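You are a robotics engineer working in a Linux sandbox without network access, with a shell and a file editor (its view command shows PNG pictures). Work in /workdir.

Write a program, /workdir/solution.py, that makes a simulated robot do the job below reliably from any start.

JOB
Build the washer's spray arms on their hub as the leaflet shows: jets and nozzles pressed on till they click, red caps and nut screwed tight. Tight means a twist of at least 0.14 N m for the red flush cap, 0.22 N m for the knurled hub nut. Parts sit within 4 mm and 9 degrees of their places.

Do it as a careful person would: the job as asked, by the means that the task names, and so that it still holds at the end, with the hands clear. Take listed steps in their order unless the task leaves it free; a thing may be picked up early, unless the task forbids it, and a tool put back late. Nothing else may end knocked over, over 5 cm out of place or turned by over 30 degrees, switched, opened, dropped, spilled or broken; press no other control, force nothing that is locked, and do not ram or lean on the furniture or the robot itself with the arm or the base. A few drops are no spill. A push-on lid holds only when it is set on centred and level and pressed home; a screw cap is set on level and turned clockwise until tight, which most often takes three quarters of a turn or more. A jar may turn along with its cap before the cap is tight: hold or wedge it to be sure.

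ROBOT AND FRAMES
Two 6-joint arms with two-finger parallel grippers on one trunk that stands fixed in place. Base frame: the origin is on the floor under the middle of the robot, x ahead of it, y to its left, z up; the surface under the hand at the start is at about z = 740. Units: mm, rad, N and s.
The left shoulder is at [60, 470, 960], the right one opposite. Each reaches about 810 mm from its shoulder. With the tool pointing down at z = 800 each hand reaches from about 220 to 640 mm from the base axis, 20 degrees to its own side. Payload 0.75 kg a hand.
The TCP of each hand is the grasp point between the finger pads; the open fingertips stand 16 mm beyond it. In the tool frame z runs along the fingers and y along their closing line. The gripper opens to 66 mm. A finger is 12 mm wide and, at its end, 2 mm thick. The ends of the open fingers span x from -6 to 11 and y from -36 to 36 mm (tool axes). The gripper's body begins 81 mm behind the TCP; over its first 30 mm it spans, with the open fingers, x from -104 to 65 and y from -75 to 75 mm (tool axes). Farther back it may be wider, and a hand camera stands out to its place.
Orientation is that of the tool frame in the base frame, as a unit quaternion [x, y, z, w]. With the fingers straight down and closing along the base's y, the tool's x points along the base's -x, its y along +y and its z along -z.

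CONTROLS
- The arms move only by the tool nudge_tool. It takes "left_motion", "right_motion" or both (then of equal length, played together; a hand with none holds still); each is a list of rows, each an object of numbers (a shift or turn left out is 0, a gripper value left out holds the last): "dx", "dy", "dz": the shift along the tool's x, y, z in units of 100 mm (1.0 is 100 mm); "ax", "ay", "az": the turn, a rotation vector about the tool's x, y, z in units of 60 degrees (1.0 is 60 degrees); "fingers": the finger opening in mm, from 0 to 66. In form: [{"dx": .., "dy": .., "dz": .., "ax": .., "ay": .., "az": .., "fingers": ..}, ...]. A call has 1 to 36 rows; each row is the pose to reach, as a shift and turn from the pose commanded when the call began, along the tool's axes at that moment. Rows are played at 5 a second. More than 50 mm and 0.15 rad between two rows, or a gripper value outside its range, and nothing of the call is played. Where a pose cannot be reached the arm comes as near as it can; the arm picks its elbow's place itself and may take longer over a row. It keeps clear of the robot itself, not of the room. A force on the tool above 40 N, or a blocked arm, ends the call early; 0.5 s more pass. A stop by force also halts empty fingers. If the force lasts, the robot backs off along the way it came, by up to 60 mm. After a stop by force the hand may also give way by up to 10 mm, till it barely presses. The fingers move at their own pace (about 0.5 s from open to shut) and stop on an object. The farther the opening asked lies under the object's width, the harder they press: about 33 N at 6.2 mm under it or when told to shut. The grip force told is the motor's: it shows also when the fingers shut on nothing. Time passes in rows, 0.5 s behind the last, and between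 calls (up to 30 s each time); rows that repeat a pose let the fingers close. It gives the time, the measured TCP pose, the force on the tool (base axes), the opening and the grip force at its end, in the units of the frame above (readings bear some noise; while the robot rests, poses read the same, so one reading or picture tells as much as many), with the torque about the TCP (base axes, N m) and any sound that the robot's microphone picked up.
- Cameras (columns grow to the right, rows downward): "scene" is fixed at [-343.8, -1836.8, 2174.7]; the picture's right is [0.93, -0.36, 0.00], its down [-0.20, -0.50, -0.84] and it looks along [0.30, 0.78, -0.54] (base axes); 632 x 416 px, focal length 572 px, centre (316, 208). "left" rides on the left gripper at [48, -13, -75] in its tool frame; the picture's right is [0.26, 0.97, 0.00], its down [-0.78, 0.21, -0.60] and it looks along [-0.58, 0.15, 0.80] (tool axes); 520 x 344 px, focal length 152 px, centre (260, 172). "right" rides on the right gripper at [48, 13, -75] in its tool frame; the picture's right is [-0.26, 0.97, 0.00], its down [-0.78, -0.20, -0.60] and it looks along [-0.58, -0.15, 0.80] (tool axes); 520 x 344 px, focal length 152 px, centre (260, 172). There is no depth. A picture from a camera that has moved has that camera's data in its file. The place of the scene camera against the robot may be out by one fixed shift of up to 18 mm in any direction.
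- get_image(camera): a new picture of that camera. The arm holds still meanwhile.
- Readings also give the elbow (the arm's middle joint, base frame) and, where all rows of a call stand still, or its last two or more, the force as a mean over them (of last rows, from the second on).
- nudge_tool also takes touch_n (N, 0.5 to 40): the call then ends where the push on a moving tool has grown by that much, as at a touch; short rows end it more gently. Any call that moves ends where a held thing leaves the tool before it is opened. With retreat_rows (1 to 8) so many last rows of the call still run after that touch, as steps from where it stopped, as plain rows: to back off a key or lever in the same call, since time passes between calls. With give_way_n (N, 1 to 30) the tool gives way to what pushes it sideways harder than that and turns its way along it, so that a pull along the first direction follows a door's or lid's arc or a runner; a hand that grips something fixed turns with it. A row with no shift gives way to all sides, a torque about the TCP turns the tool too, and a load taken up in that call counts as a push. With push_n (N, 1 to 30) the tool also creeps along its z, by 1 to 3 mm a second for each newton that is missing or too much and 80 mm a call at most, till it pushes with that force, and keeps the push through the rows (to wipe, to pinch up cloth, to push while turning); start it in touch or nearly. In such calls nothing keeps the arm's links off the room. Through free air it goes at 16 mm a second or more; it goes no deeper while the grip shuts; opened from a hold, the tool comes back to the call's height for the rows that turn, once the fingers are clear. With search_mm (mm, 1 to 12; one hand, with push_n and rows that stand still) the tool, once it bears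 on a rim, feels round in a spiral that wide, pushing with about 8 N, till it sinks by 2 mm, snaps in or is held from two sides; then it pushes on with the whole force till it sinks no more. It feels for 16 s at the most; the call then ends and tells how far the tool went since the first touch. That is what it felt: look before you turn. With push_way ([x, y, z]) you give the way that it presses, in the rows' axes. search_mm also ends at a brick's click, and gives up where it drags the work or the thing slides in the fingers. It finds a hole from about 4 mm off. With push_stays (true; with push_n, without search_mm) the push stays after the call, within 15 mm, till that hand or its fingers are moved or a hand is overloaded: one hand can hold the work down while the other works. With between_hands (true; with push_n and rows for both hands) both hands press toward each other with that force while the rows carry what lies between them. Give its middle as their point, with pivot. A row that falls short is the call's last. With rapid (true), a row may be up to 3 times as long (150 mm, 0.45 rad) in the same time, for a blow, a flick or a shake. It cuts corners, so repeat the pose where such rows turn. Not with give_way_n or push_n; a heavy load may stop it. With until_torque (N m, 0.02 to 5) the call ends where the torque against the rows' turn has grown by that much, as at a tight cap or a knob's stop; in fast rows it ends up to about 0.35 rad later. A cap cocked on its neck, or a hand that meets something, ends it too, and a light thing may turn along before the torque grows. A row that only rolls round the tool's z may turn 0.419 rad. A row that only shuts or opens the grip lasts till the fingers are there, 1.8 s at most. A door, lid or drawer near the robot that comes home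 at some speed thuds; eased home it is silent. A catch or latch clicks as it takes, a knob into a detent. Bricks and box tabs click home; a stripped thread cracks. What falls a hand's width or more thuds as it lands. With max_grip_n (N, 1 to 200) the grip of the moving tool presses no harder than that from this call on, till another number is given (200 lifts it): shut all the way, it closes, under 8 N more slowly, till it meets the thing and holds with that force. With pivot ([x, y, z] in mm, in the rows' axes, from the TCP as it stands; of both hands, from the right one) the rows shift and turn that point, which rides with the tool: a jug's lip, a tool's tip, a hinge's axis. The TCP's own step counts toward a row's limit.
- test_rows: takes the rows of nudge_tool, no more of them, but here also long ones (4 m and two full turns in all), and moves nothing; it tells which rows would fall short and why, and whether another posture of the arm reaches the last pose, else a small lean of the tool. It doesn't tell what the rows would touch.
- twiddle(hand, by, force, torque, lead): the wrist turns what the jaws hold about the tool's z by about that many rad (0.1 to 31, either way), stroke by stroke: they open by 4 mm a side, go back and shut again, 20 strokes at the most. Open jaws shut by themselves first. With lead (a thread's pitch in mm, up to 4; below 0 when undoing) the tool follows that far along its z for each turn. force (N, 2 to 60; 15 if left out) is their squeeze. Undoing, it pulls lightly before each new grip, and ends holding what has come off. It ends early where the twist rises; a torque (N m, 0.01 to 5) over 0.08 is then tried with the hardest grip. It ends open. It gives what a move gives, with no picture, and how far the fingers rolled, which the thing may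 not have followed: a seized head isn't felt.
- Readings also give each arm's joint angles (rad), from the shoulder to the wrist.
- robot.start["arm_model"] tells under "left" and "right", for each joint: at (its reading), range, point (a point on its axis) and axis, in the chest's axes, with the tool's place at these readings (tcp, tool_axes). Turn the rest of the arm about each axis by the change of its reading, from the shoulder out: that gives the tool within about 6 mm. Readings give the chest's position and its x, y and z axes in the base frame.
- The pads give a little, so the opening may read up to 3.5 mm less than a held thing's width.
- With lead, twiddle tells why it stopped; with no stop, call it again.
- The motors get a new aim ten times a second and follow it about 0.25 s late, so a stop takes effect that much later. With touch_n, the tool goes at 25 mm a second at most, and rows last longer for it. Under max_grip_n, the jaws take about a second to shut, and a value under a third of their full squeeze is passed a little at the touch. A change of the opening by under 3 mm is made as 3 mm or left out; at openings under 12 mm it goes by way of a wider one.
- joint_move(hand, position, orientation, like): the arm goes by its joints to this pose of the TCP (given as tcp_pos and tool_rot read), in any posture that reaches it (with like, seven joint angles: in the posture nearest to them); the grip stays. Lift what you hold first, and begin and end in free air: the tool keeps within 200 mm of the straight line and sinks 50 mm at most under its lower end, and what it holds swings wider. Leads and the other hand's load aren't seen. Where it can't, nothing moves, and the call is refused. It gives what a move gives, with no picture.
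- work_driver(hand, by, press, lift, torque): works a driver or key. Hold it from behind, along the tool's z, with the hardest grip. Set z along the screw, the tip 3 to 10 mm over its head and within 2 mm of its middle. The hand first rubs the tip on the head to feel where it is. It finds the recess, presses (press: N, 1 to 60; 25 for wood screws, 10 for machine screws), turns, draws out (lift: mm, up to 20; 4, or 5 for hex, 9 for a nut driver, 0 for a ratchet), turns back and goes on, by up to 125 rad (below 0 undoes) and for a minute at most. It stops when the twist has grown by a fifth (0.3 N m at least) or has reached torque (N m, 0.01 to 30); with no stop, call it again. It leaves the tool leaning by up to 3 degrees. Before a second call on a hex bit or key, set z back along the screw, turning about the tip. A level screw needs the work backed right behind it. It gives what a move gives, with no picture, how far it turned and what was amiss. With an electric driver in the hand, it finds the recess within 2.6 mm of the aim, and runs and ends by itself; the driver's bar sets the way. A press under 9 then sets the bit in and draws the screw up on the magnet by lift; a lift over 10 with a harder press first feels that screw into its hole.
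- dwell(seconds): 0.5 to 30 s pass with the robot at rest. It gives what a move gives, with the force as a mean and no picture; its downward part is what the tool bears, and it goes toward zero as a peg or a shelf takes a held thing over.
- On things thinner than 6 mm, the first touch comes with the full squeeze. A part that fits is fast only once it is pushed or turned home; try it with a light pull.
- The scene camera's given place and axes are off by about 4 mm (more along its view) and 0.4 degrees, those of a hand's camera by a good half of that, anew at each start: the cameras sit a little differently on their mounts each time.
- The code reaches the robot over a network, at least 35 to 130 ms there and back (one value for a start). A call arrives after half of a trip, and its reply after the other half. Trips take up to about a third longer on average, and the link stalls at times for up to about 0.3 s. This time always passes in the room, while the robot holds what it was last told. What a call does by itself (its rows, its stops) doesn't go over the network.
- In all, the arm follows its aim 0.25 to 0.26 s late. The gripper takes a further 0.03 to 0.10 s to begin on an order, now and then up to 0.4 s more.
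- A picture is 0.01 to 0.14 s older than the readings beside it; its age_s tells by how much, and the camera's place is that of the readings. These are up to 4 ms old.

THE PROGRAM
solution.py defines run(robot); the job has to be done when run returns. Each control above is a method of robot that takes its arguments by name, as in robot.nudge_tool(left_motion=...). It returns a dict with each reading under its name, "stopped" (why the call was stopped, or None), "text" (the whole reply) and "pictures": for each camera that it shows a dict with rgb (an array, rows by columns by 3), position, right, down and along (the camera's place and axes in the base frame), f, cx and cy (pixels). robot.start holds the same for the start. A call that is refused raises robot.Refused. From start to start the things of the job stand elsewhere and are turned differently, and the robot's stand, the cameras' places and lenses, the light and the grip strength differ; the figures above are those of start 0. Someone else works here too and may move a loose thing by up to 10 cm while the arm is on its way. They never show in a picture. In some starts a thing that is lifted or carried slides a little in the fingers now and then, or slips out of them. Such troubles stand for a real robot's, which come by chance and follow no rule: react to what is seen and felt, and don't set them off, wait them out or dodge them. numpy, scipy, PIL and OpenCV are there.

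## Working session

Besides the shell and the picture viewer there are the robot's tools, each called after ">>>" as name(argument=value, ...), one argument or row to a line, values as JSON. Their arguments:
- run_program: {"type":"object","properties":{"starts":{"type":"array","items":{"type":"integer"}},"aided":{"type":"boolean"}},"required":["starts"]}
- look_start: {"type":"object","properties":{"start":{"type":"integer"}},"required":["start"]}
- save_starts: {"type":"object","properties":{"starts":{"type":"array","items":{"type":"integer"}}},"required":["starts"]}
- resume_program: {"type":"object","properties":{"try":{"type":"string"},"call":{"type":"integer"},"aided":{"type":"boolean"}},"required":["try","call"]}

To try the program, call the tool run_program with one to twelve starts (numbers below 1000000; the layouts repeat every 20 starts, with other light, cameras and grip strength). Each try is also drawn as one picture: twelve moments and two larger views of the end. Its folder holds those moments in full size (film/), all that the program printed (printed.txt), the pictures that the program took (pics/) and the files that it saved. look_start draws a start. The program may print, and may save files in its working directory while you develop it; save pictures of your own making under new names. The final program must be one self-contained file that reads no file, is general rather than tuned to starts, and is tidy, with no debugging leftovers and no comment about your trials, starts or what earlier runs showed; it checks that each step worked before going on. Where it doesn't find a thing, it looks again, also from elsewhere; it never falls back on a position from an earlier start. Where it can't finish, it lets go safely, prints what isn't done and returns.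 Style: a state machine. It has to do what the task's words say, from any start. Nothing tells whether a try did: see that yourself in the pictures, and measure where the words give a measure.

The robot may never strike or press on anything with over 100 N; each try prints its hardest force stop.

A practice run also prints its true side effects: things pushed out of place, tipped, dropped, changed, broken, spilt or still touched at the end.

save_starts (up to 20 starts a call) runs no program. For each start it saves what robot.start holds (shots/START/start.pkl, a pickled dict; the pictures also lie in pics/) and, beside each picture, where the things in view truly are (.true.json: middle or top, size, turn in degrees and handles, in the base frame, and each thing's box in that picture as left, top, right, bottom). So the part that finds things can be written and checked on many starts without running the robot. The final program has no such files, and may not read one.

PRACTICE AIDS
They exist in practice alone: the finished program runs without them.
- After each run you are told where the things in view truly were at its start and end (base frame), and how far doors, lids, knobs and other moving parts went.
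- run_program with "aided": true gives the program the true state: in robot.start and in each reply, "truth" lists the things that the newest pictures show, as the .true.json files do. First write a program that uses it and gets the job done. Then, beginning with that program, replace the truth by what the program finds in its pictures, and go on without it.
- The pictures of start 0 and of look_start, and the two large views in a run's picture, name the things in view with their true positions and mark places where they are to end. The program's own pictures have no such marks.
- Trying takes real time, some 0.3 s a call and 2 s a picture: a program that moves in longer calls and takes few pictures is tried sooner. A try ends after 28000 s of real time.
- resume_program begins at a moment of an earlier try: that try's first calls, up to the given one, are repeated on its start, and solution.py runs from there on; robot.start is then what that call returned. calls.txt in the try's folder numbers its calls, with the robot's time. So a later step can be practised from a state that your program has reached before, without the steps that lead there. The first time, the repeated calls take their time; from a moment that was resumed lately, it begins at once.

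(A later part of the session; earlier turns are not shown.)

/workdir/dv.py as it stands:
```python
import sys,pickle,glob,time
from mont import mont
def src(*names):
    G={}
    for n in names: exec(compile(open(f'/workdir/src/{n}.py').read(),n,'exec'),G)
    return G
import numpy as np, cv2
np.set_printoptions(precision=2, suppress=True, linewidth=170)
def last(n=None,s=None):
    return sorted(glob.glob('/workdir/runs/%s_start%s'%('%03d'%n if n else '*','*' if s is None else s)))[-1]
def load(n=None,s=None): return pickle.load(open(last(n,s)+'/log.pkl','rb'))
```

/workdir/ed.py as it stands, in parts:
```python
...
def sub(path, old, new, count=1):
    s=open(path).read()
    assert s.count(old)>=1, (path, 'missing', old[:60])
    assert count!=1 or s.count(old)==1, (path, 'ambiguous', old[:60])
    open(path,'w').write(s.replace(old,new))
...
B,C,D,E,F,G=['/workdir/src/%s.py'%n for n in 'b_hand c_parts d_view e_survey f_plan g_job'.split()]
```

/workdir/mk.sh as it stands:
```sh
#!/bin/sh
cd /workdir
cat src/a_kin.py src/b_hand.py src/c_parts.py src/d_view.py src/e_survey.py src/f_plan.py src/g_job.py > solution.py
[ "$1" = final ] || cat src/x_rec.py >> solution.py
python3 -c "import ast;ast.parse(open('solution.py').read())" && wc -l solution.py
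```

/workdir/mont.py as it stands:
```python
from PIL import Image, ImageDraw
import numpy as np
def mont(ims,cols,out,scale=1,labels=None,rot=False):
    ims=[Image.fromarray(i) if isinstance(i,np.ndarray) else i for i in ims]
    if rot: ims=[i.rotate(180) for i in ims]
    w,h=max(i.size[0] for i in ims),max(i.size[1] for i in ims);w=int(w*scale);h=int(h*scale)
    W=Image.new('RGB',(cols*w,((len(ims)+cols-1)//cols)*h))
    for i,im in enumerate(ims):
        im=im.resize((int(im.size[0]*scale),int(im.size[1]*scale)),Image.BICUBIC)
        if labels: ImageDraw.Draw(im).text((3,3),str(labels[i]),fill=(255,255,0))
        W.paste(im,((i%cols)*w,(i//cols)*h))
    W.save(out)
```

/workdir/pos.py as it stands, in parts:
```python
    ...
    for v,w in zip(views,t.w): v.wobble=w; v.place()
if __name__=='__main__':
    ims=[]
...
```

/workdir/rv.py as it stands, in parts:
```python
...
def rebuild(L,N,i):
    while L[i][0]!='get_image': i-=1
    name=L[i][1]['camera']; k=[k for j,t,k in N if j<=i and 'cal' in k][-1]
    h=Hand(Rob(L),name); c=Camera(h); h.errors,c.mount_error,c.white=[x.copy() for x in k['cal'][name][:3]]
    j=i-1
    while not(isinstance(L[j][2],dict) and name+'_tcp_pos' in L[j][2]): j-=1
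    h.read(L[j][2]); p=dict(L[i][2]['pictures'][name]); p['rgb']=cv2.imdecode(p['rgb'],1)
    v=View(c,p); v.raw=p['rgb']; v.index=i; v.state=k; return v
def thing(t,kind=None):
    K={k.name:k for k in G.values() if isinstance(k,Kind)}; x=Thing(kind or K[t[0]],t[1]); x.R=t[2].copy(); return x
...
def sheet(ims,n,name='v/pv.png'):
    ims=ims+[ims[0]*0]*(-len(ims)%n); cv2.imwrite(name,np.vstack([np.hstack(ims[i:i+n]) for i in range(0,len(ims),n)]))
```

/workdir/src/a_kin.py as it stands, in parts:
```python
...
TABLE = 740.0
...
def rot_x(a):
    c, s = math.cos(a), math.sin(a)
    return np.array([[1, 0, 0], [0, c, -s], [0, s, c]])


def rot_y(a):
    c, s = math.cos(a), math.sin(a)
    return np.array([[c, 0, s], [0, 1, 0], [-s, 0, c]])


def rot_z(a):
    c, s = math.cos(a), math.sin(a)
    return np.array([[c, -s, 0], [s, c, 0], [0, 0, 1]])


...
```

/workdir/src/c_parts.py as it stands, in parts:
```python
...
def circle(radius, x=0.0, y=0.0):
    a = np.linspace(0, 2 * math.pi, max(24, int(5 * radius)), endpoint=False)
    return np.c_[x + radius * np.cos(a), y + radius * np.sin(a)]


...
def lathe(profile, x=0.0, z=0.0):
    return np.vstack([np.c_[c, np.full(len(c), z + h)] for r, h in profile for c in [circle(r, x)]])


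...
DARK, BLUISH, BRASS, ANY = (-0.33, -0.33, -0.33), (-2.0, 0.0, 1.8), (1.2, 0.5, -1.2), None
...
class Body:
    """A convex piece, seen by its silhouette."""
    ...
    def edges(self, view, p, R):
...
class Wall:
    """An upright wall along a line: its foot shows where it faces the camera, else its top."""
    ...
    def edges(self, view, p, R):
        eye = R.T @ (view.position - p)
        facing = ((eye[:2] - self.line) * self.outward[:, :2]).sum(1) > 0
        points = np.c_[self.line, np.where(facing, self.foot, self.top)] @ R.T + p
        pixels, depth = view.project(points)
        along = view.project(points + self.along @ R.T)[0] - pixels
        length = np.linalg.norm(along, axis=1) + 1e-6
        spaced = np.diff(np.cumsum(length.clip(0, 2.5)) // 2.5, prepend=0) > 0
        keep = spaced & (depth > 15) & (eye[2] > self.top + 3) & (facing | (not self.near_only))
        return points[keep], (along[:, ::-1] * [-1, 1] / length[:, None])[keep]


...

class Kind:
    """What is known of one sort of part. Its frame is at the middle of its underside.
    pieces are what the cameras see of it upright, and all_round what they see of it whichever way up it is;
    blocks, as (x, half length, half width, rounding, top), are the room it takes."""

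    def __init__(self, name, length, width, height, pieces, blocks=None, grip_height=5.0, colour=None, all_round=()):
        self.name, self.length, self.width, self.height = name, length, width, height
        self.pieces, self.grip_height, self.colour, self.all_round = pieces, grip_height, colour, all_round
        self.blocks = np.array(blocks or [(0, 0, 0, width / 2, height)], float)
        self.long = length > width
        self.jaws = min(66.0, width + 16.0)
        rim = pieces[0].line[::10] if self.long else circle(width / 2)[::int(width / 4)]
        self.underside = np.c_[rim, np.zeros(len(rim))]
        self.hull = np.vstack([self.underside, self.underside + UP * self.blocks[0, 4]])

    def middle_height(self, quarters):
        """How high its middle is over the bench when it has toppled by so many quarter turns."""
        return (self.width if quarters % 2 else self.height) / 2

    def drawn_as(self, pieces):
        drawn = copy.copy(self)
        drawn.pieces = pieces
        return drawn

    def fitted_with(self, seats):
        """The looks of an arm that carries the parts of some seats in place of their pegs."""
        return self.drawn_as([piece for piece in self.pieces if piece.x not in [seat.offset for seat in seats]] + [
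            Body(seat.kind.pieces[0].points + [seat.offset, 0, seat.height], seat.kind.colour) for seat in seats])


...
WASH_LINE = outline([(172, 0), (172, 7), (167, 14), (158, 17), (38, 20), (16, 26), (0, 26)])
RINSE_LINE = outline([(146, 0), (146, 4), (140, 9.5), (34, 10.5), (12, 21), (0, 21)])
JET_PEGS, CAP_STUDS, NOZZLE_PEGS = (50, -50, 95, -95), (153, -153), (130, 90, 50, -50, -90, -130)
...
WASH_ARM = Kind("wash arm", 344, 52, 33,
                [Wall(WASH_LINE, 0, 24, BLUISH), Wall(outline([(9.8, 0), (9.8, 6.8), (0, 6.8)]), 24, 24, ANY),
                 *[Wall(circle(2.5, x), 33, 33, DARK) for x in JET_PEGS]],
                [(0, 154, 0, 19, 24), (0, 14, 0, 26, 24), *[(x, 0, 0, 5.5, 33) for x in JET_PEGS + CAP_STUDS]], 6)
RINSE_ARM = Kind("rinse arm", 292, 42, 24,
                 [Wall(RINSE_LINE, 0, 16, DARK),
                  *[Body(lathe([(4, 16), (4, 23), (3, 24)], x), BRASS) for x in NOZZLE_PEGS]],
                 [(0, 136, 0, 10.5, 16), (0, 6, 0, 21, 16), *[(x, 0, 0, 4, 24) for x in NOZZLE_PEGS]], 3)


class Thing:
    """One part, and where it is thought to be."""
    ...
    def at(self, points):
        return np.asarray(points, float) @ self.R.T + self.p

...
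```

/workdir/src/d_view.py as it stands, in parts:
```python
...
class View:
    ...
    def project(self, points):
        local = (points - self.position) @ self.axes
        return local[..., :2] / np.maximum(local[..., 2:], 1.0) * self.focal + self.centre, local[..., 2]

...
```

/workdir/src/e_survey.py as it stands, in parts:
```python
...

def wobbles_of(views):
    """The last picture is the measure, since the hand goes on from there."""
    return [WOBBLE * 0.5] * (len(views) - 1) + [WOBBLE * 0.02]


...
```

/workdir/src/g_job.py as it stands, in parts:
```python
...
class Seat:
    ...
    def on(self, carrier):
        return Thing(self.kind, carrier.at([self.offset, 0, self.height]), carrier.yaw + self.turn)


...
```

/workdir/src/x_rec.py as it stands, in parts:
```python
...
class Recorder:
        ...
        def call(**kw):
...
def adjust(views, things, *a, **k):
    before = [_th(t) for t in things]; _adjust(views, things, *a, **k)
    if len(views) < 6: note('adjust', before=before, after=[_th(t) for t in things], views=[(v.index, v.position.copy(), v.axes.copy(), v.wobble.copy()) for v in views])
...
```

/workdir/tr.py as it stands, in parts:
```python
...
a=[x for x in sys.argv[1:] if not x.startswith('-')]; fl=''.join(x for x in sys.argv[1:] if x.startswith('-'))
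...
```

```bash
cd /workdir && cat tr.py rj.py rv.py; python3 tr.py 045 61 | head -60
```

```text
# trace: tr.py run start [from_call to_call] [-d drives] [-a adjusts]
from dv import *
from scipy.spatial.transform import Rotation as Rot
a=[x for x in sys.argv[1:] if not x.startswith('-')]; fl=''.join(x for x in sys.argv[1:] if x.startswith('-'))
L,N=load(int(a[0]),int(a[1])); lo=int(a[2]) if len(a)>2 else 0; hi=int(a[3]) if len(a)>3 else 10**9
def tm(i):
    while not isinstance(L[i][2],dict) or 'time_s' not in L[i][2]: i-=1
    return L[i][2]['time_s']
f=lambda v,n=1:'['+' '.join('%.*f'%(n,x) for x in v)+']'
rv=lambda R:f(np.degrees(Rot.from_matrix(R).as_rotvec()))
hold=None
TOP='survey choose fetch put_down line_up slide_on press start_thread tighten search recover finish inspect check set_on set_aside take_up square_up stand_up'.split()
for i,tag,k in N:
    if 'hold' in k: hold=k['hold']
    if not lo<=i<=hi: continue
    if tag=='drive':
        if 'd' in fl:
            p,R=k['pose']; g,Rg=k['goal']
            print('   %d drive'%i,k['hand'][0],'at',f(p+(R@hold[0] if hold else 0)),'miss',f(p-g),rv(R@Rg.T),'F',f(k['force'],0),'T',f(k['torque'],2),'op %.1f'%k['opening'],'' if k['push'] is None else 'push %.0f'%np.linalg.norm(k['push']),L[i][2].get('heard','') if isinstance(L[i][2],dict) else L[i][2])
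    elif tag=='adjust':
        if 'a' in fl:
            for b,c in zip(k['before'],k['after']): print('   %d adj'%i,c[0],f(c[1]),'moved',f(c[1]-b[1]),rv(c[2]@b[2].T),'m %.2f'%c[3])
    elif tag[0]=='!': print(i,'%.0fs'%tm(i),tag,k['error'][:150])
    elif tag[0]=='>' and (tag[1:] in TOP or 's' in fl):
        if tag=='>choose' and 's' not in fl: continue
        m=k['move']
        print(i,'%.0fs'%tm(i),tag,k['args'] and f(k['args']) or '',k['hand'][0],'seat',k['seat'],*([k['part'][0],f(k['part'][1]),'cost %.1f %s tilt %.0f pick %.0f place'%(m[0],m[1],np.degrees(m[2]),np.degrees(m[3])),f(m[4][1]),'%.0f'%np.degrees(m[5])] if tag=='>fetch' else []))
    elif tag=='<look_at_load' and 'a' in fl: print('   %d hold'%i,f(k['hold'][0]),rv(k['hold'][1]))
# rebuild a Job from a log: job(run,start,call)
from dv import *
G=src('a_kin','b_hand','c_parts','d_view','e_survey','f_plan','g_job'); globals().update({k:v for k,v in G.items() if not k.startswith('__')})
class Rob:
    def __init__(s,L): s.start=L[0][2]
KK={k.name:k for k in G.values() if isinstance(k,Kind)}
def th(t):
    x=Thing(KK[t[0]],t[1]); x.R=t[2].copy(); return x
def job(L,k):
    J=Job(Rob(L)); J.hub=th(k['hub']); J.loose=[th(t) for t in k['loose']]
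    for s,t in zip(J.seats,k['mounted']): s.part=th(t); s.done=True
    for h in J.hands: h.errors=k['cal'][h.name][0]
    J.seat=J.seats[k['seat']]
    return J
# rebuild views from a log
from dv import *
G=src('a_kin','b_hand','c_parts','d_view','e_survey','f_plan'); globals().update({k:v for k,v in G.items() if not k.startswith('__')})
class Rob:
    def __init__(s,L): s.start=L[0][2]
def rebuild(L,N,i):
    while L[i][0]!='get_image': i-=1
    name=L[i][1]['camera']; k=[k for j,t,k in N if j<=i and 'cal' in k][-1]
    h=Hand(Rob(L),name); c=Camera(h); h.errors,c.mount_error,c.white=[x.copy() for x in k['cal'][name][:3]]
    j=i-1
    while not(isinstance(L[j][2],dict) and name+'_tcp_pos' in L[j][2]): j-=1
    h.read(L[j][2]); p=dict(L[i][2]['pictures'][name]); p['rgb']=cv2.imdecode(p['rgb'],1)
    v=View(c,p); v.raw=p['rgb']; v.index=i; v.state=k; return v
def thing(t,kind=None):
    K={k.name:k for k in G.values() if isinstance(k,Kind)}; x=Thing(kind or K[t[0]],t[1]); x.R=t[2].copy(); return x
def draw(v,things,at,half=45,z=4):
    c=v.project(np.array(at,float))[0]; M=np.array([[z,0,half*z-c[0]*z+(z-1)/2],[0,z,half*z-c[1]*z+(z-1)/2]],'f4')
    im=cv2.warpAffine(np.ascontiguousarray(v.raw[:,:,::-1]),M,(2*half*z,)*2,flags=cv2.INTER_CUBIC)
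    for t,col in zip(things,[(0,0,255),(0,255,0),(255,128,0)]*9):
        for pts,n,_ in v.edges(t):
            for q in (v.project(pts)[0]-c+half)*z: cv2.circle(im,(int(q[0]),int(q[1])),1,col,-1)
    cv2.putText(im,str(v.index),(3,14),0,.5,(0,255,255),1); return im
def sheet(ims,n,name='v/pv.png'):
    ims=ims+[ims[0]*0]*(-len(ims)%n); cv2.imwrite(name,np.vstack([np.hstack(ims[i:i+n]) for i in range(0,len(ims),n)]))
0 0s >survey  l seat 0
74 158s >fetch  r seat 0 white ring [269.1 163.6 740.0] cost 7.8 left tilt 24 pick -116 place [420.1 51.8 770.0] -49
85 195s >line_up  l seat 0
87 200s >set_aside  l seat 0
87 200s >put_down  l seat 0
94 213s >fetch  l seat 0 white ring [516.8 412.6 740.0] cost 9.3 left tilt 24 pick 23 place [420.1 51.8 770.0] -49
103 228s >line_up  l seat 0
109 238s >slide_on  l seat 0
119 253s >fetch  l seat 1 yellow nozzle [437.4 148.1 740.0] cost 8.1 left tilt 12 pick -40 place [235.2 11.6 740.0] -169
128 266s >put_down  l seat 1
135 281s >fetch  l seat 1 wash arm [436.7 308.8 740.0] cost 0.9 left tilt 12 pick 359 place [420.1 51.8 779.0] 270
145 302s >line_up  l seat 1
146 305s !line_up Setback('stopped in row 7 (left hand): the held thing left the tool')
146 305s >recover  l seat 1
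150 309s >search  l seat 1
205 417s !search Setback('it was not found again')
205 417s >recover  r seat 1
208 422s >search  r seat 1
264 538s !search Setback('it was not found again')
264 538s >recover  r seat 1
267 543s >search  r seat 1
323 658s !search Setback('it was not found again')
323 658s >recover  r seat 1
326 664s >search  r seat 1
382 778s !search Setback('it was not found again')
382 778s >recover  r seat 1
385 784s >search  r seat 1
441 899s !search Setback('it was not found again')
441 899s >recover  r seat 1
444 905s >search  r seat 1
500 1020s !search Setback('it was not found again')
500 1020s >recover  r seat 1
503 1026s >search  r seat 1
559 1141s !search Setback('it was not found again')
559 1141s >recover  r seat 1
562 1146s >search  r seat 1
618 1262s !search Setback('it was not found again')
618 1262s >recover  r seat 1
621 1268s >search  r seat 1
677 1383s !search Setback('it was not found again')
677 1383s >recover  r seat 1
680 1388s >search  r seat 1
736 1503s !search Setback('it was not found again')
736 1503s >recover  r seat 1
739 1508s >search  r seat 1
795 1624s !search Setback('it was not found again')
795 1624s >recover  r seat 1
798 1629s >search  r seat 1
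854 1745s !search Setback('it was not found again')
854 1745s >recover  r seat 1
857 1750s >search  r seat 1
913 1864s !search Setback('it was not found again')
913 1864s >recover  r seat 1
916 1870s >search  r seat 1
972 1985s !search Setback('it was not found again')
972 1985s >recover  r seat 1
975 1990s >search  r seat 1
975 1990s >finish  r seat 1
```

```bash
cd /workdir && cat dv.py; python3 tr.py 045 61 135 160 -d -a; python3 - <<'E'
from rv import *
L,N=load(45,61)
idx=[i for i in range(135,205) if L[i][0]=='get_image']
print(idx)
ims=[cv2.imdecode(list(L[i][2]['pictures'].values())[0]['rgb'],1)[:,:,::-1].copy() for i in idx[:9]]
for im,i in zip(ims,idx): cv2.putText(im,str(i),(3,14),0,.5,(0,255,255),1)
sheet(ims,3)
E
```

```text
import sys,pickle,glob,time
from mont import mont
def src(*names):
    G={}
    for n in names: exec(compile(open(f'/workdir/src/{n}.py').read(),n,'exec'),G)
    return G
import numpy as np, cv2
np.set_printoptions(precision=2, suppress=True, linewidth=170)
def last(n=None,s=None):
    return sorted(glob.glob('/workdir/runs/%s_start%s'%('%03d'%n if n else '*','*' if s is None else s)))[-1]
def load(n=None,s=None): return pickle.load(open(last(n,s)+'/log.pkl','rb'))
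   135 drive l at [236.2 10.2 771.9] miss [2.6 -2.0 1.9] [-0.4 -0.6 0.4] F [3 -6 -3] T [0.00 0.07 -0.04] op 31.0  
135 281s >fetch  l seat 1 wash arm [436.7 308.8 740.0] cost 0.9 left tilt 12 pick 359 place [420.1 51.8 779.0] 270
   137 drive l at [439.0 308.4 852.5] miss [1.1 -0.3 1.0] [0.1 -0.2 0.0] F [5 -3 -2] T [-0.07 -0.05 -0.05] op 65.9  
   138 adj wash arm [435.8 307.9 740.8] moved [-0.2 -0.1 0.8] [0.0 -0.0 0.1] m 1.00
   139 drive l at [436.8 309.4 810.4] miss [-0.1 1.4 -0.8] [0.2 0.1 0.3] F [1 -0 2] T [0.03 0.09 0.00] op 65.9  
   140 adj wash arm [435.8 308.1 740.6] moved [-0.0 0.1 -0.2] [0.0 -0.0 0.0] m 0.99
   141 drive l at [437.2 309.7 767.8] miss [0.3 1.6 -1.2] [0.2 0.1 0.3] F [1 -0 2] T [0.01 0.08 -0.01] op 65.9  
   142 drive l at [436.7 308.8 763.5] miss [-0.2 0.8 -0.5] [-0.0 -0.1 0.1] F [1 -1 3] T [0.03 0.12 0.00] op 65.9  
   144 drive l at [436.4 308.9 763.5] miss [-0.3 0.0 0.0] [-0.1 0.2 -0.1] F [2 -1 1] T [0.17 0.00 0.06] op 51.5  
   145 drive l at [434.6 309.9 753.7] miss [-1.0 1.0 -1.9] [0.2 0.4 0.1] F [2 -1 -5] T [-0.02 -0.10 0.05] op 51.5  
145 302s >line_up  l seat 1
   146 drive l at [473.8 267.8 841.6] miss [0.0 0.0 0.0] [0.0 0.0 0.0] F [2 -1 0] T [0.06 0.05 0.07] op 0.0  
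146 305s !line_up Setback('stopped in row 7 (left hand): the held thing left the tool')
146 305s >recover  l seat 1
   147 drive l at [473.3 268.0 841.5] miss [-0.4 0.2 -0.1] [0.0 0.1 0.0] F [1 -1 -1] T [-0.02 -0.09 -0.01] op 0.0  
   149 drive l at [471.2 269.5 879.2] miss [-1.2 1.2 -0.2] [0.2 0.0 0.1] F [0 1 -4] T [-0.07 -0.05 0.03] op 65.5  
150 309s >search  l seat 1
   151 drive l at [427.8 287.9 949.4] miss [0.6 0.4 2.5] [-0.3 -0.4 -0.4] F [6 -2 -0] T [-0.07 -0.02 -0.06] op 65.5  
   153 drive l at [428.0 246.0 946.2] miss [-0.8 0.8 -0.7] [0.0 0.3 -0.1] F [-5 4 -1] T [-0.09 0.00 -0.06] op 65.5  
   155 drive l at [458.7 315.5 947.3] miss [0.1 -0.4 0.3] [-0.1 -0.0 -0.0] F [6 -2 -0] T [0.10 0.09 0.03] op 65.5  
   156 adj wash arm [454.7 293.0 740.0] moved [0.6 0.2 -0.0] [0.0 -0.0 0.4] m 0.26
   157 drive l at [328.9 119.5 959.6] miss [-1.1 -0.5 -0.4] [-0.3 0.0 -0.1] F [-4 6 -1] T [-0.07 -0.02 -0.03] op 65.5  
   159 drive l at [400.5 59.5 940.8] miss [0.5 -0.5 0.8] [-0.1 0.1 0.3] F [-4 6 -1] T [0.05 0.10 -0.01] op 65.5  
[138, 140, 152, 154, 156, 158, 160, 162, 164, 166, 168, 170, 172, 174, 176, 178, 180, 183, 185, 187, 189, 191, 193, 195, 197, 199, 201, 203]
```

View /workdir/v/pv.png

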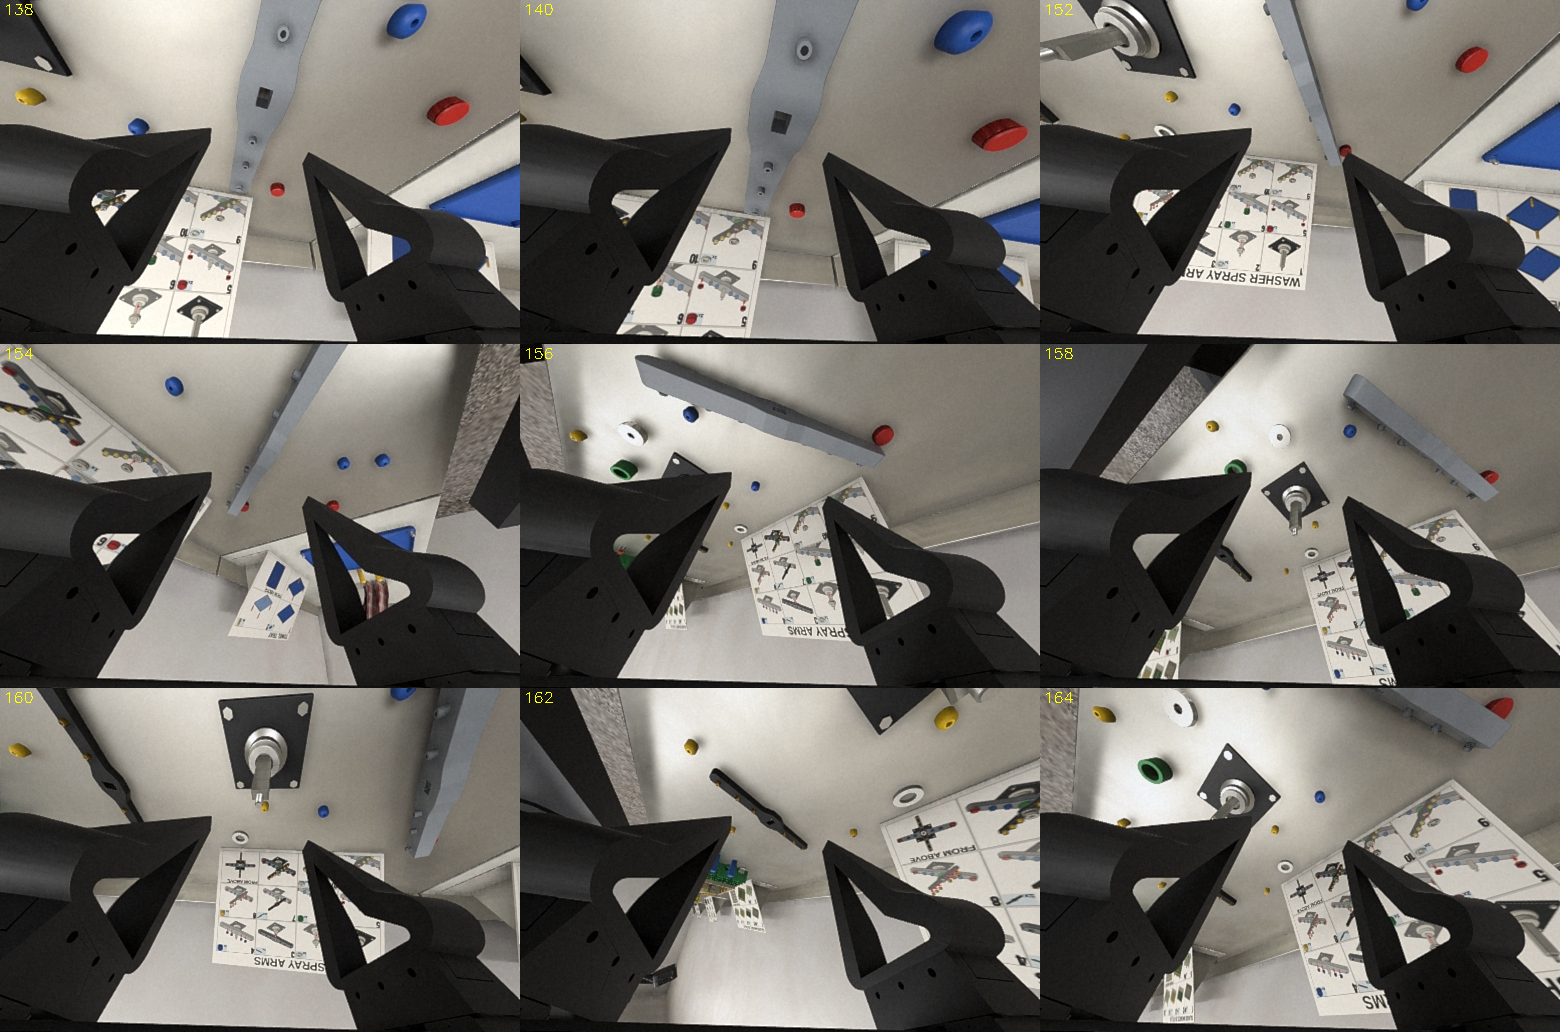

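```bash
cd /workdir && cat slips.py; grep -H "left the\|not found again" runs/0{3,4}*/printed.txt | sort | uniq -c; for s in 56 57 58 60 63; do echo == $s; cat runs/045_start$s/printed.txt; done; cat mkres.py
```

```text
from dv import *
for d in sorted(glob.glob('runs/0[3-9]*_start*')):
    try: L,N=pickle.load(open(d+'/log.pkl','rb'))
    except Exception: continue
    ng=0; tg=0
    if not N or len(N[0])!=3: continue
    for j,(i,t,k) in enumerate(N):
        if t=='<fetch': ng+=1; ig=i
        if t[0]=='!' and ('left the' in k['error']) and t[1:] in('put_down','line_up','slide_on','fetch','set_on','press','tighten','set_aside'):
            h=k['hand']; r=L[i][2]; p,R=k['pose']
            if not k['hold']: continue
            at=p+R@k['hold'][0]; nm=k['part'][0].split()[-1]
            after=None
            for n,kw,rr in L[i:i+30]:
                if n=='get_image':
                    c=[x for x in rr.get('truth',[]) if nm in x['name'] and (nm!='arm' or k['part'][0] in x['name']) and x['centre'][2]<790]
                    c.sort(key=lambda x:np.linalg.norm(np.array(x['centre'][:2])-at[:2]))
                    if c and np.linalg.norm(np.array(c[0]['centre'][:2])-at[:2])<150: after=(c[0]['centre'],c[0]['tilt']); break
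            print(d[-11:],i,'grip#',ng,k['part'][0],t,k['error'][43:62],'dt %.1f'%(r['time_s']-L[ig][2]['time_s']),'from',k['part'][1].round(),'at',at.round(),'tilt %.0f'%np.degrees(k['hold'][2]),'->',after)
      1 runs/031_start0/printed.txt:blue jet: it was not found again
      1 runs/033_start8/printed.txt:hub nut: the right hand was stopped: stopped in row 1 (right hand): the held thing left the tool; the commanded pose is now the
      1 runs/034_start4/printed.txt:hub nut: the left hand was stopped: stopped in row 5 (left hand): the held thing left the tool; the commanded pose is now the 
     14 runs/038_start20/printed.txt:green spacer: it was not found again
      1 runs/038_start26/printed.txt:red cap: the left hand was stopped: stopped in row 1 (left hand): the held thing left the tool; the commanded pose is now the 
      1 runs/038_start27/printed.txt:red cap: the left hand was stopped: stopped in row 3 (left hand): the held thing left the tool; the commanded pose is now the 
      1 runs/038_start27/printed.txt:rinse arm: the left hand was stopped: stopped in row 4 (left hand): the held thing left the tool; the commanded pose is now the 
      1 runs/038_start29/printed.txt:red cap: the right hand was stopped: stopped in row 1 (right hand): the held thing left the tool; the commanded pose is now the
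      1 runs/038_start30/printed.txt:wash arm: the right hand was stopped: stopped in row 5 (right hand): the held thing left the tool; the commanded pose is now the
      1 runs/040_start37/printed.txt:rinse arm: the right hand was stopped: stopped in row 4 (right hand): the held thing left the tool; the commanded pose is now the
      1 runs/040_start39/printed.txt:rinse arm: the right hand was stopped: stopped in row 16 (right hand): the held thing left the tool; the commanded pose is now th
      1 runs/043_start48/printed.txt:rinse arm: stopped in row 3 (right hand): the held thing left the tool
      1 runs/043_start59/printed.txt:rinse arm: stopped in row 9 (right hand): the held thing left the tool
     14 runs/045_start61/printed.txt:wash arm: it was not found again
      1 runs/045_start61/printed.txt:wash arm: stopped in row 7 (left hand): the held thing left the tool
== 56
wash arm: it is not seen sitting home
yellow nozzle: it stood on the rim
yellow nozzle: it stood on the rim
yellow nozzle: it stood on the rim
yellow nozzle: it did not click
yellow nozzle: it did not click
yellow nozzle: it did not click
yellow nozzle: it stood on the rim
yellow nozzle: it stood on the rim
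The spray arms are built.
== 57
wash arm: the yellow nozzle is not where it was
wash arm: it is not seen sitting home
The spray arms are built.
== 58
wash arm: it is not seen sitting home
The spray arms are built.
== 60
red cap: the red cap is not where it was
yellow nozzle: it stood on the rim
yellow nozzle: it stood on the rim
yellow nozzle: it stood on the rim
The spray arms are built.
== 63
yellow nozzle: it did not click
hub nut: it does not go on
The spray arms are built.
# dev: mkres.py RUN START SEAT [extra.py] -> solution.py that resumes at the first choose of that seat
from dv import *
import base64,subprocess
L,N=load(int(sys.argv[1]),int(sys.argv[2])); seat=int(sys.argv[3])
i,_,k=[x for x in N if x[1]=='<choose' and x[2]['seat']==min(seat,17)][-(seat>17)]
st=dict(L[0][2]); st['pictures']={n:{a:(np.asarray(b).tolist()) for a,b in p.items() if a!='rgb'} for n,p in st['pictures'].items()}; st.pop('truth',None)
last={}
for h in('left','right'):
    j=i
    while not(isinstance(L[j][2],dict) and h+'_tcp_pos' in L[j][2]): j-=1
    last.update({a:b for a,b in L[j][2].items() if a.startswith(h)})
st0={a:b for a,b in st.items()}
blob=base64.b64encode(pickle.dumps((st0,last,k))).decode()
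subprocess.run(['./mk.sh'])
open('solution.py','a').write('''
import base64
def _run(robot):
    st0,last,k=pickle.loads(base64.b64decode("%s"))
    robot.start=st0; LOG[0]=('start',{},st0); J=Job(robot); KK={x.name:x for x in list(globals().values()) if isinstance(x,Kind)}
    def th(t):
        x=Thing(KK[t[0]],t[1]); x.R=t[2].copy(); return x
    J.hub=th(k['hub']); J.loose=[th(t) for t in k['loose']]
    for s,t in zip(J.seats,k['mounted']): s.part=th(t); s.done=True
    for h in J.hands:
        h.errors,J.cameras[h].mount_error,J.cameras[h].white,h.forth,h.back=k['cal'][h.name]
        h.read(last); h.command=h.q-SAG*gravity_torque(h.side,h.q); h.goal=h.pose(); h.anchor()
    J.hand=[h for h in J.hands if h.name==k['hand']][0]
    J.survey=J.choose
    if 'hook' in globals(): hook(J)
    J.run()
'''%blob+(open(sys.argv[4]).read() if len(sys.argv)>4 else ''))
print('resume try=%s call=%d'%(last_ if 0 else '%03d_start%s'%(int(sys.argv[1]),sys.argv[2]),i))
```

```bash
cd /workdir && for s in 56 57 58; do python3 tr.py 045 $s | grep -B4 -A3 '!check'; done
```

```text
132 276s >fetch  r seat 1 wash arm [512.8 200.3 740.0] cost 2.4 left tilt 24 pick 1 place [471.7 0.0 779.0] 270
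143 298s >line_up  l seat 1
148 308s >slide_on  l seat 1
161 332s >check  l seat 1
162 332s !check Setback('it is not seen sitting home')
162 332s >recover  l seat 1
165 336s >search  l seat 1
171 348s >take_up [-1.1] l seat 1
134 264s >fetch  r seat 1 wash arm [504.6 333.7 740.0] cost 1.4 left tilt 12 pick 8 place [469.4 51.7 779.0] 270
144 287s >line_up  l seat 1
149 297s >slide_on  l seat 1
158 312s >check  l seat 1
159 312s !check Setback('it is not seen sitting home')
159 312s >recover  l seat 1
162 316s >search  l seat 1
168 328s >take_up [-0.0] l seat 1
139 278s >fetch  l seat 1 wash arm [545.4 316.9 740.0] cost 4.7 left tilt 24 pick -1 place [517.9 49.1 779.0] 270
151 298s >line_up  l seat 1
159 315s >slide_on  l seat 1
168 329s >check  l seat 1
169 329s !check Setback('it is not seen sitting home')
169 329s >recover  l seat 1
172 333s >search  l seat 1
178 346s >take_up [-1.0] l seat 1
```

```bash
cd /workdir && python3 slips.py; python3 tr.py 045 57 158 160 -a; python3 - <<'E'
from rv import *
ims=[]
for s,i in((56,162),(57,159),(58,169)):
    L,N=load(45,s); v=rebuild(L,N,i); a=[k for j,t,k in N if t=='adjust' and j==i][0]
    t=thing(a['after'][0]); print(a['after'][0][3],t.p)
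    im=np.ascontiguousarray(v.raw[:,:,::-1])
    for pts,n,_ in v.edges(t):
        for q in v.project(pts)[0]: cv2.circle(im,(int(q[0]),int(q[1])),0,(0,0,255),-1)
    ims.append(im)
sheet(ims,3)
E
```

```text
038_start27 417 grip# 9 red cap !tighten  in row 3 (left han dt 218.5 from [468. 255. 803.] at [465. 272. 801.] tilt 0 -> None
038_start27 695 grip# 14 rinse arm !line_up  in row 4 (left han dt 1.9 from [351. 102. 739.] at [368. 103. 833.] tilt 0 -> ([338.0, 108.0, 752.0], 0)
038_start30 152 grip# 4 wash arm !line_up d in row 5 (right h dt 2.0 from [285.  45. 740.] at [283.  41. 843.] tilt 0 -> ([294.0, 41.0, 756.0], 0)
040_start37 672 grip# 13 rinse arm !put_down d in row 4 (right h dt 1.8 from [ 429. -176.  740.] at [ 430. -175.  817.] tilt 24 -> ([430.0, -178.0, 752.0], 0)
040_start39 654 grip# 11 hub nut !put_down d in row 16 (right  dt 4.3 from [313.  39. 739.] at [ 262. -104.  849.] tilt 12 -> ([347.0, -125.0, 748.0], 180)
043_start48 736 grip# 16 rinse arm !fetch  held thing left th dt 37.9 from [ 602. -273.  740.] at [ 603. -274.  757.] tilt 12 -> None
043_start59 598 grip# 10 hub nut !put_down  held thing left th dt 2.8 from [311.  39. 739.] at [295. -22. 812.] tilt 12 -> None
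045_start61 146 grip# 4 wash arm !line_up held thing left the dt 2.5 from [436. 308. 741.] at [474. 268. 842.] tilt 12 -> None
158 312s >check  l seat 1
   159 adj wash arm [468.8 52.3 780.0] moved [0.2 -0.1 1.0] [-0.0 -0.0 0.2] m 0.50
159 312s !check Setback('it is not seen sitting home')
159 312s >recover  l seat 1
0.41452991452991456 [471.48   1.46 778.83]
0.49800796812749004 [468.83  52.33 780.03]
0.47619047619047616 [517.5   51.54 779.29]
```

View /workdir/v/pv.png

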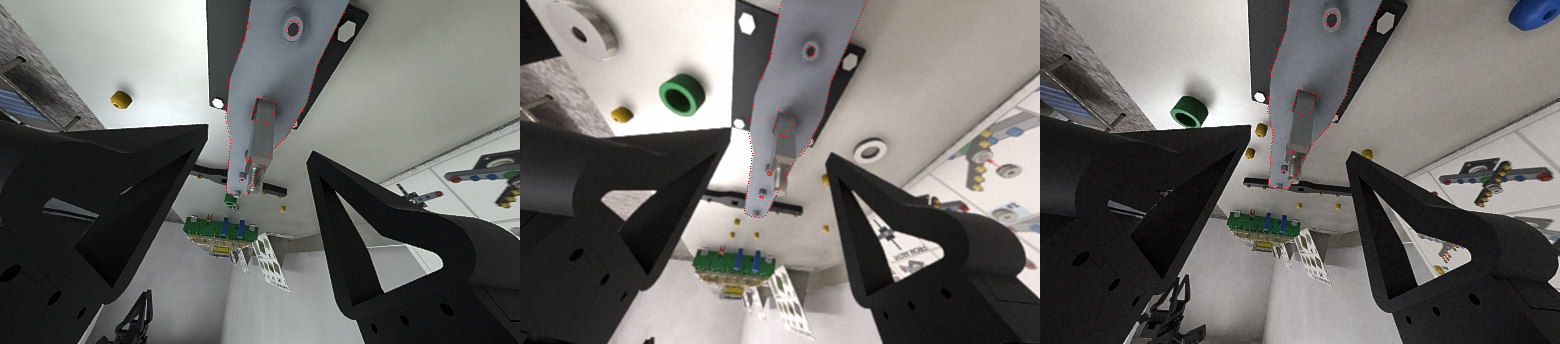

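```bash
cd /workdir && sed -n 1,70p src/a_kin.py; cat ed.py
```

```text
import copy
import functools
import itertools
import math
from typing import NamedTuple

import cv2
import numpy as np
from scipy.linalg import block_diag
from scipy.spatial.transform import Rotation

TABLE = 740.0
UP = np.array([0.0, 0.0, 1.0])
rad = math.radians


# ---------------------------------------------------------------- arm model

UPPER_ARM = np.array([59.55, 0.0, 300.0])
FOREARM = 300.0
WRIST_TO_TCP = 199.8


def rot_x(a):
    c, s = math.cos(a), math.sin(a)
    return np.array([[1, 0, 0], [0, c, -s], [0, s, c]])


def rot_y(a):
    c, s = math.cos(a), math.sin(a)
    return np.array([[c, 0, s], [0, 1, 0], [-s, 0, c]])


def rot_z(a):
    c, s = math.cos(a), math.sin(a)
    return np.array([[c, -s, 0], [s, c, 0], [0, 0, 1]])


def from_rotvec(v):
    return cv2.Rodrigues(np.asarray(v, float))[0]


def to_rotvec(R):
    return Rotation.from_matrix(R).as_rotvec()


def wrap(angle, period=2 * math.pi):
    return (angle + period / 2) % period - period / 2


def norm(v):
    return float(np.linalg.norm(v))


def tool_axes(yaw, tilt):
    """Fingers down, then swung up by tilt toward the heading yaw; the jaws close level."""
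    return rot_z(yaw) @ rot_y(math.pi - tilt)


def yaw_tilt(R):
    yaw = math.atan2(-R[0, 1], R[1, 1])
    return yaw, math.atan2(R[0, 2] * math.cos(yaw) + R[1, 2] * math.sin(yaw), -R[2, 2])


def shoulder(side):
    return np.array([60.0, 470.0 * side, 960.0])


def chain(side, q):
    """The TCP's pose, and each joint's axis with a point on it."""
import sys
def sub(path, old, new, count=1):
    s=open(path).read()
    assert s.count(old)>=1, (path, 'missing', old[:60])
    assert count!=1 or s.count(old)==1, (path, 'ambiguous', old[:60])
    open(path,'w').write(s.replace(old,new))
def between(path, a, b, new):
    s=open(path).read(); i=s.index(a); j=s.index(b,i+1)
    open(path,'w').write(s[:i]+new+s[j:])
B,C,D,E,F,G=['/workdir/src/%s.py'%n for n in 'b_hand c_parts d_view e_survey f_plan g_job'.split()]
```

```bash
cd /workdir && python3 - <<'E'
from ed import *
sub(C,'''        keep = spaced & (depth > 15) & (eye[2] > self.top + 3) & (facing | (not self.near_only))
''','''        keep = spaced & (depth > 15) & (eye[2] > np.where(facing, self.foot, self.top) + 3) & (facing | (not self.near_only))
''')
sub(C,'''class Kind:
''','''class Slab(Wall):
    """A wall round a flat piece that may be seen from above, from below or edge on."""

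    def edges(self, view, p, R):
        sides = Wall.edges(self, view, p, R), Wall.edges(self, view, p + R[:, 2] * self.top, R @ rot_x(math.pi))
        return tuple(map(np.vstack, zip(*sides)))


class Kind:
''')
sub(C,'''                [(0, 154, 0, 19, 24), (0, 14, 0, 26, 24), *[(x, 0, 0, 5.5, 33) for x in JET_PEGS + CAP_STUDS]], 6)
RINSE_ARM = Kind("rinse arm", 292, 42, 24,
                 [Wall(RINSE_LINE, 0, 16, DARK),
                  *[Body(lathe([(4, 16), (4, 23), (3, 24)], x), BRASS) for x in NOZZLE_PEGS]],
                 [(0, 136, 0, 10.5, 16), (0, 6, 0, 21, 16), *[(x, 0, 0, 4, 24) for x in NOZZLE_PEGS]], 3)
''','''                [(0, 154, 0, 19, 24), (0, 14, 0, 26, 24), *[(x, 0, 0, 5.5, 33) for x in JET_PEGS + CAP_STUDS]], 6,
                all_round=[Slab(WASH_LINE, 0, 24, BLUISH),
                           *[Body(lathe([(5.5, 24), (5.5, 33)], x), ANY) for x in JET_PEGS + CAP_STUDS]])
BRASS_PEGS = [Body(lathe([(4, 16), (4, 23), (3, 24)], x), BRASS) for x in NOZZLE_PEGS]
RINSE_ARM = Kind("rinse arm", 292, 42, 24, [Wall(RINSE_LINE, 0, 16, DARK), *BRASS_PEGS],
                 [(0, 136, 0, 10.5, 16), (0, 6, 0, 21, 16), *[(x, 0, 0, 4, 24) for x in NOZZLE_PEGS]], 3,
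                 all_round=[Slab(RINSE_LINE, 0, 16, DARK), *BRASS_PEGS])
''')
sub(E,'''def wobbles_of(views):
''','''def find_axis(views, kind, p):
    """The middle and the axes of an arm near p, level or propped up: the line that lies best on its colour."""
    tints = [cv2.morphologyEx(view.rgb / view.camera.white @ kind.pieces[0].colour, cv2.MORPH_TOPHAT, np.ones((41, 41)))
             for view in views]
    tints = [cv2.GaussianBlur(np.where(view.hidden, 0.1, np.minimum(tint, 0.35)), (0, 0), 3) for view, tint in zip(views, tints)]
    random, lines = np.random.default_rng(0), np.array([[*p[:2], TABLE + 25, 0, 0]])
    for scale in 0.65 ** np.arange(10):
        lines = random.choice(lines, 8000) + random.normal(size=(8000, 5)) * scale * [60, 60, 15, 1.2, 0.1]
        ways = np.c_[np.cos(lines[:, 3]), np.sin(lines[:, 3]), -lines[:, 4]]
        points = lines[:, None, :3] + np.linspace(-0.48, 0.48, 17)[:, None] * kind.length * ways[:, None]
        score = 1.0 * (points[..., 2].min(1) > TABLE)
        for view, tint in zip(views, tints):
            pixels = view.project(points)[0].astype("f4")
            score += cv2.remap(tint, pixels[..., 0], pixels[..., 1], cv2.INTER_LINEAR, borderValue=0.1).mean(1)
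        lines = lines[np.argsort(-score)[:100]]
    *middle, yaw, pitch = lines[0]
    return np.array(middle), rot_z(yaw) @ rot_y(pitch)


def find_lie(views, kind, p):
    """An arm near p as pictures show it: on its underside, on an edge or on its pegs; None if they do not."""
    middle, axes = find_axis(views, kind, p)
    tries = []
    for roll in np.radians([0, 25, -25, 90, -90, 155, -155]):
        seen = Thing(kind.drawn_as(kind.all_round), middle)
        seen.R = axes @ rot_x(roll)
        seen.p = middle - seen.R[:, 2] * kind.pieces[0].top / 2
        turned = block_diag(axes, axes)
        doubt = turned @ np.diag(np.array([8, 5, 10, 0.1, 0.05, 0.03]) ** 2) @ turned.T
        for view in views:
            view.wobble = np.zeros(6)
        adjust(views, [seen], (8, 6, 4, 3, 2, 1.5), [doubt], wobbles_of(views))
        tries.append(seen)
    global DBG; DBG = tries
    best = max(tries, key=lambda seen: seen.match)
    return best if best.match > 0.5 else None


def wobbles_of(views):
''')
E
cat > tl.py <<'E'
# test find_lie: tl.py run start kind x y call...
from rv import *
import time
def show(L,N,kind,p,calls):
    vs=[rebuild(L,N,i) for i in calls]; t0=time.time()
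    m,ax=find_axis(vs,kind,p); print('axis',m,np.degrees([math.atan2(ax[1,0],ax[0,0]),-math.asin(ax[2,0])]),'%.1fs'%(time.time()-t0))
    b=find_lie(vs,kind,p)
    for t in G['DBG']:
        print('  roll %4.0f pitch %5.1f yaw %6.1f'%tuple(np.degrees(Rotation.from_matrix(t.R).as_euler('xyz'))),t.at([0,0,kind.pieces[0].top/2]),'m %.2f'%t.match,'<' if t is b else '')
    b=b or max(G['DBG'],key=lambda t:t.match)
    ims=[]
    for v in vs:
        im=np.ascontiguousarray(v.raw[:,:,::-1])
        for pts,n,_ in v.edges(b):
            for q in v.project(pts)[0]: cv2.circle(im,(int(q[0]),int(q[1])),0,(0,0,255),-1)
        ims.append(im)
    return ims
if __name__=='__main__':
    a=sys.argv; L,N=load(int(a[1]),int(a[2])); kind={'w':WASH_ARM,'r':RINSE_ARM}[a[3]]
    ims=[]
    for c in a[6:]:
        calls=[i for i in range(int(c),int(c)+14) if L[i][0]=='get_image'][:3]
        ims+=show(L,N,kind,np.array([float(a[4]),float(a[5]),740]),calls)
    sheet(ims[:9],3)
E
python3 tl.py 45 61 w 474 268 150 208 267
```

```text
axis [490.71 310.43 768.11] [26.76  8.4 ] 0.2s
  roll  -22 pitch   2.5 yaw   26.8 [491.52 307.73 753.14] m 0.26 
  roll   43 pitch   3.7 yaw   26.9 [493.55 313.33 766.83] m 0.22 
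  roll  -24 pitch   0.6 yaw   27.6 [492.88 311.13 760.07] m 0.24 
  roll   90 pitch  -0.5 yaw   27.9 [493.8  313.88 762.68] m 0.56 <
  roll  -92 pitch  -0.6 yaw   27.9 [485.44 308.87 761.6 ] m 0.53 
  roll  163 pitch  -0.1 yaw   27.8 [488.97 308.19 754.77] m 0.33 
  roll -134 pitch   2.5 yaw   26.7 [490.89 308.6  759.14] m 0.30 
axis [483.1  304.95 763.63] [25.92  8.16] 0.2s
  roll    5 pitch   1.5 yaw   27.9 [477.18 298.1  757.62] m 0.25 
  roll   53 pitch   2.7 yaw   27.1 [475.74 304.08 768.35] m 0.40 
  roll  -22 pitch   1.6 yaw   27.3 [483.73 302.28 743.7 ] m 0.32 
  roll   90 pitch  -0.1 yaw   27.7 [475.54 305.26 763.91] m 0.59 <
  roll  -86 pitch   1.6 yaw   27.0 [477.24 298.64 741.73] m 0.58 
  roll  166 pitch  -1.2 yaw   28.2 [474.85 296.33 737.65] m 0.38 
  roll -125 pitch   2.4 yaw   27.0 [478.57 303.85 763.46] m 0.44 
axis [497.12 312.76 762.38] [27.41  7.7 ] 0.2s
  roll   29 pitch   4.8 yaw   27.5 [495.96 311.5  758.9 ] m 0.19 
  roll   55 pitch  -0.3 yaw   27.9 [493.69 313.82 767.6 ] m 0.37 
  roll  -23 pitch   2.7 yaw   26.9 [503.38 310.51 743.03] m 0.36 
  roll   91 pitch  -0.7 yaw   28.0 [497.78 317.21 763.66] m 0.61 <
  roll  -91 pitch  -0.8 yaw   27.8 [481.76 307.54 760.53] m 0.59 
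  roll  170 pitch  -0.0 yaw   28.0 [502.35 314.21 749.72] m 0.36 
  roll -134 pitch   1.3 yaw   27.3 [498.28 308.2  746.13] m 0.49 
```

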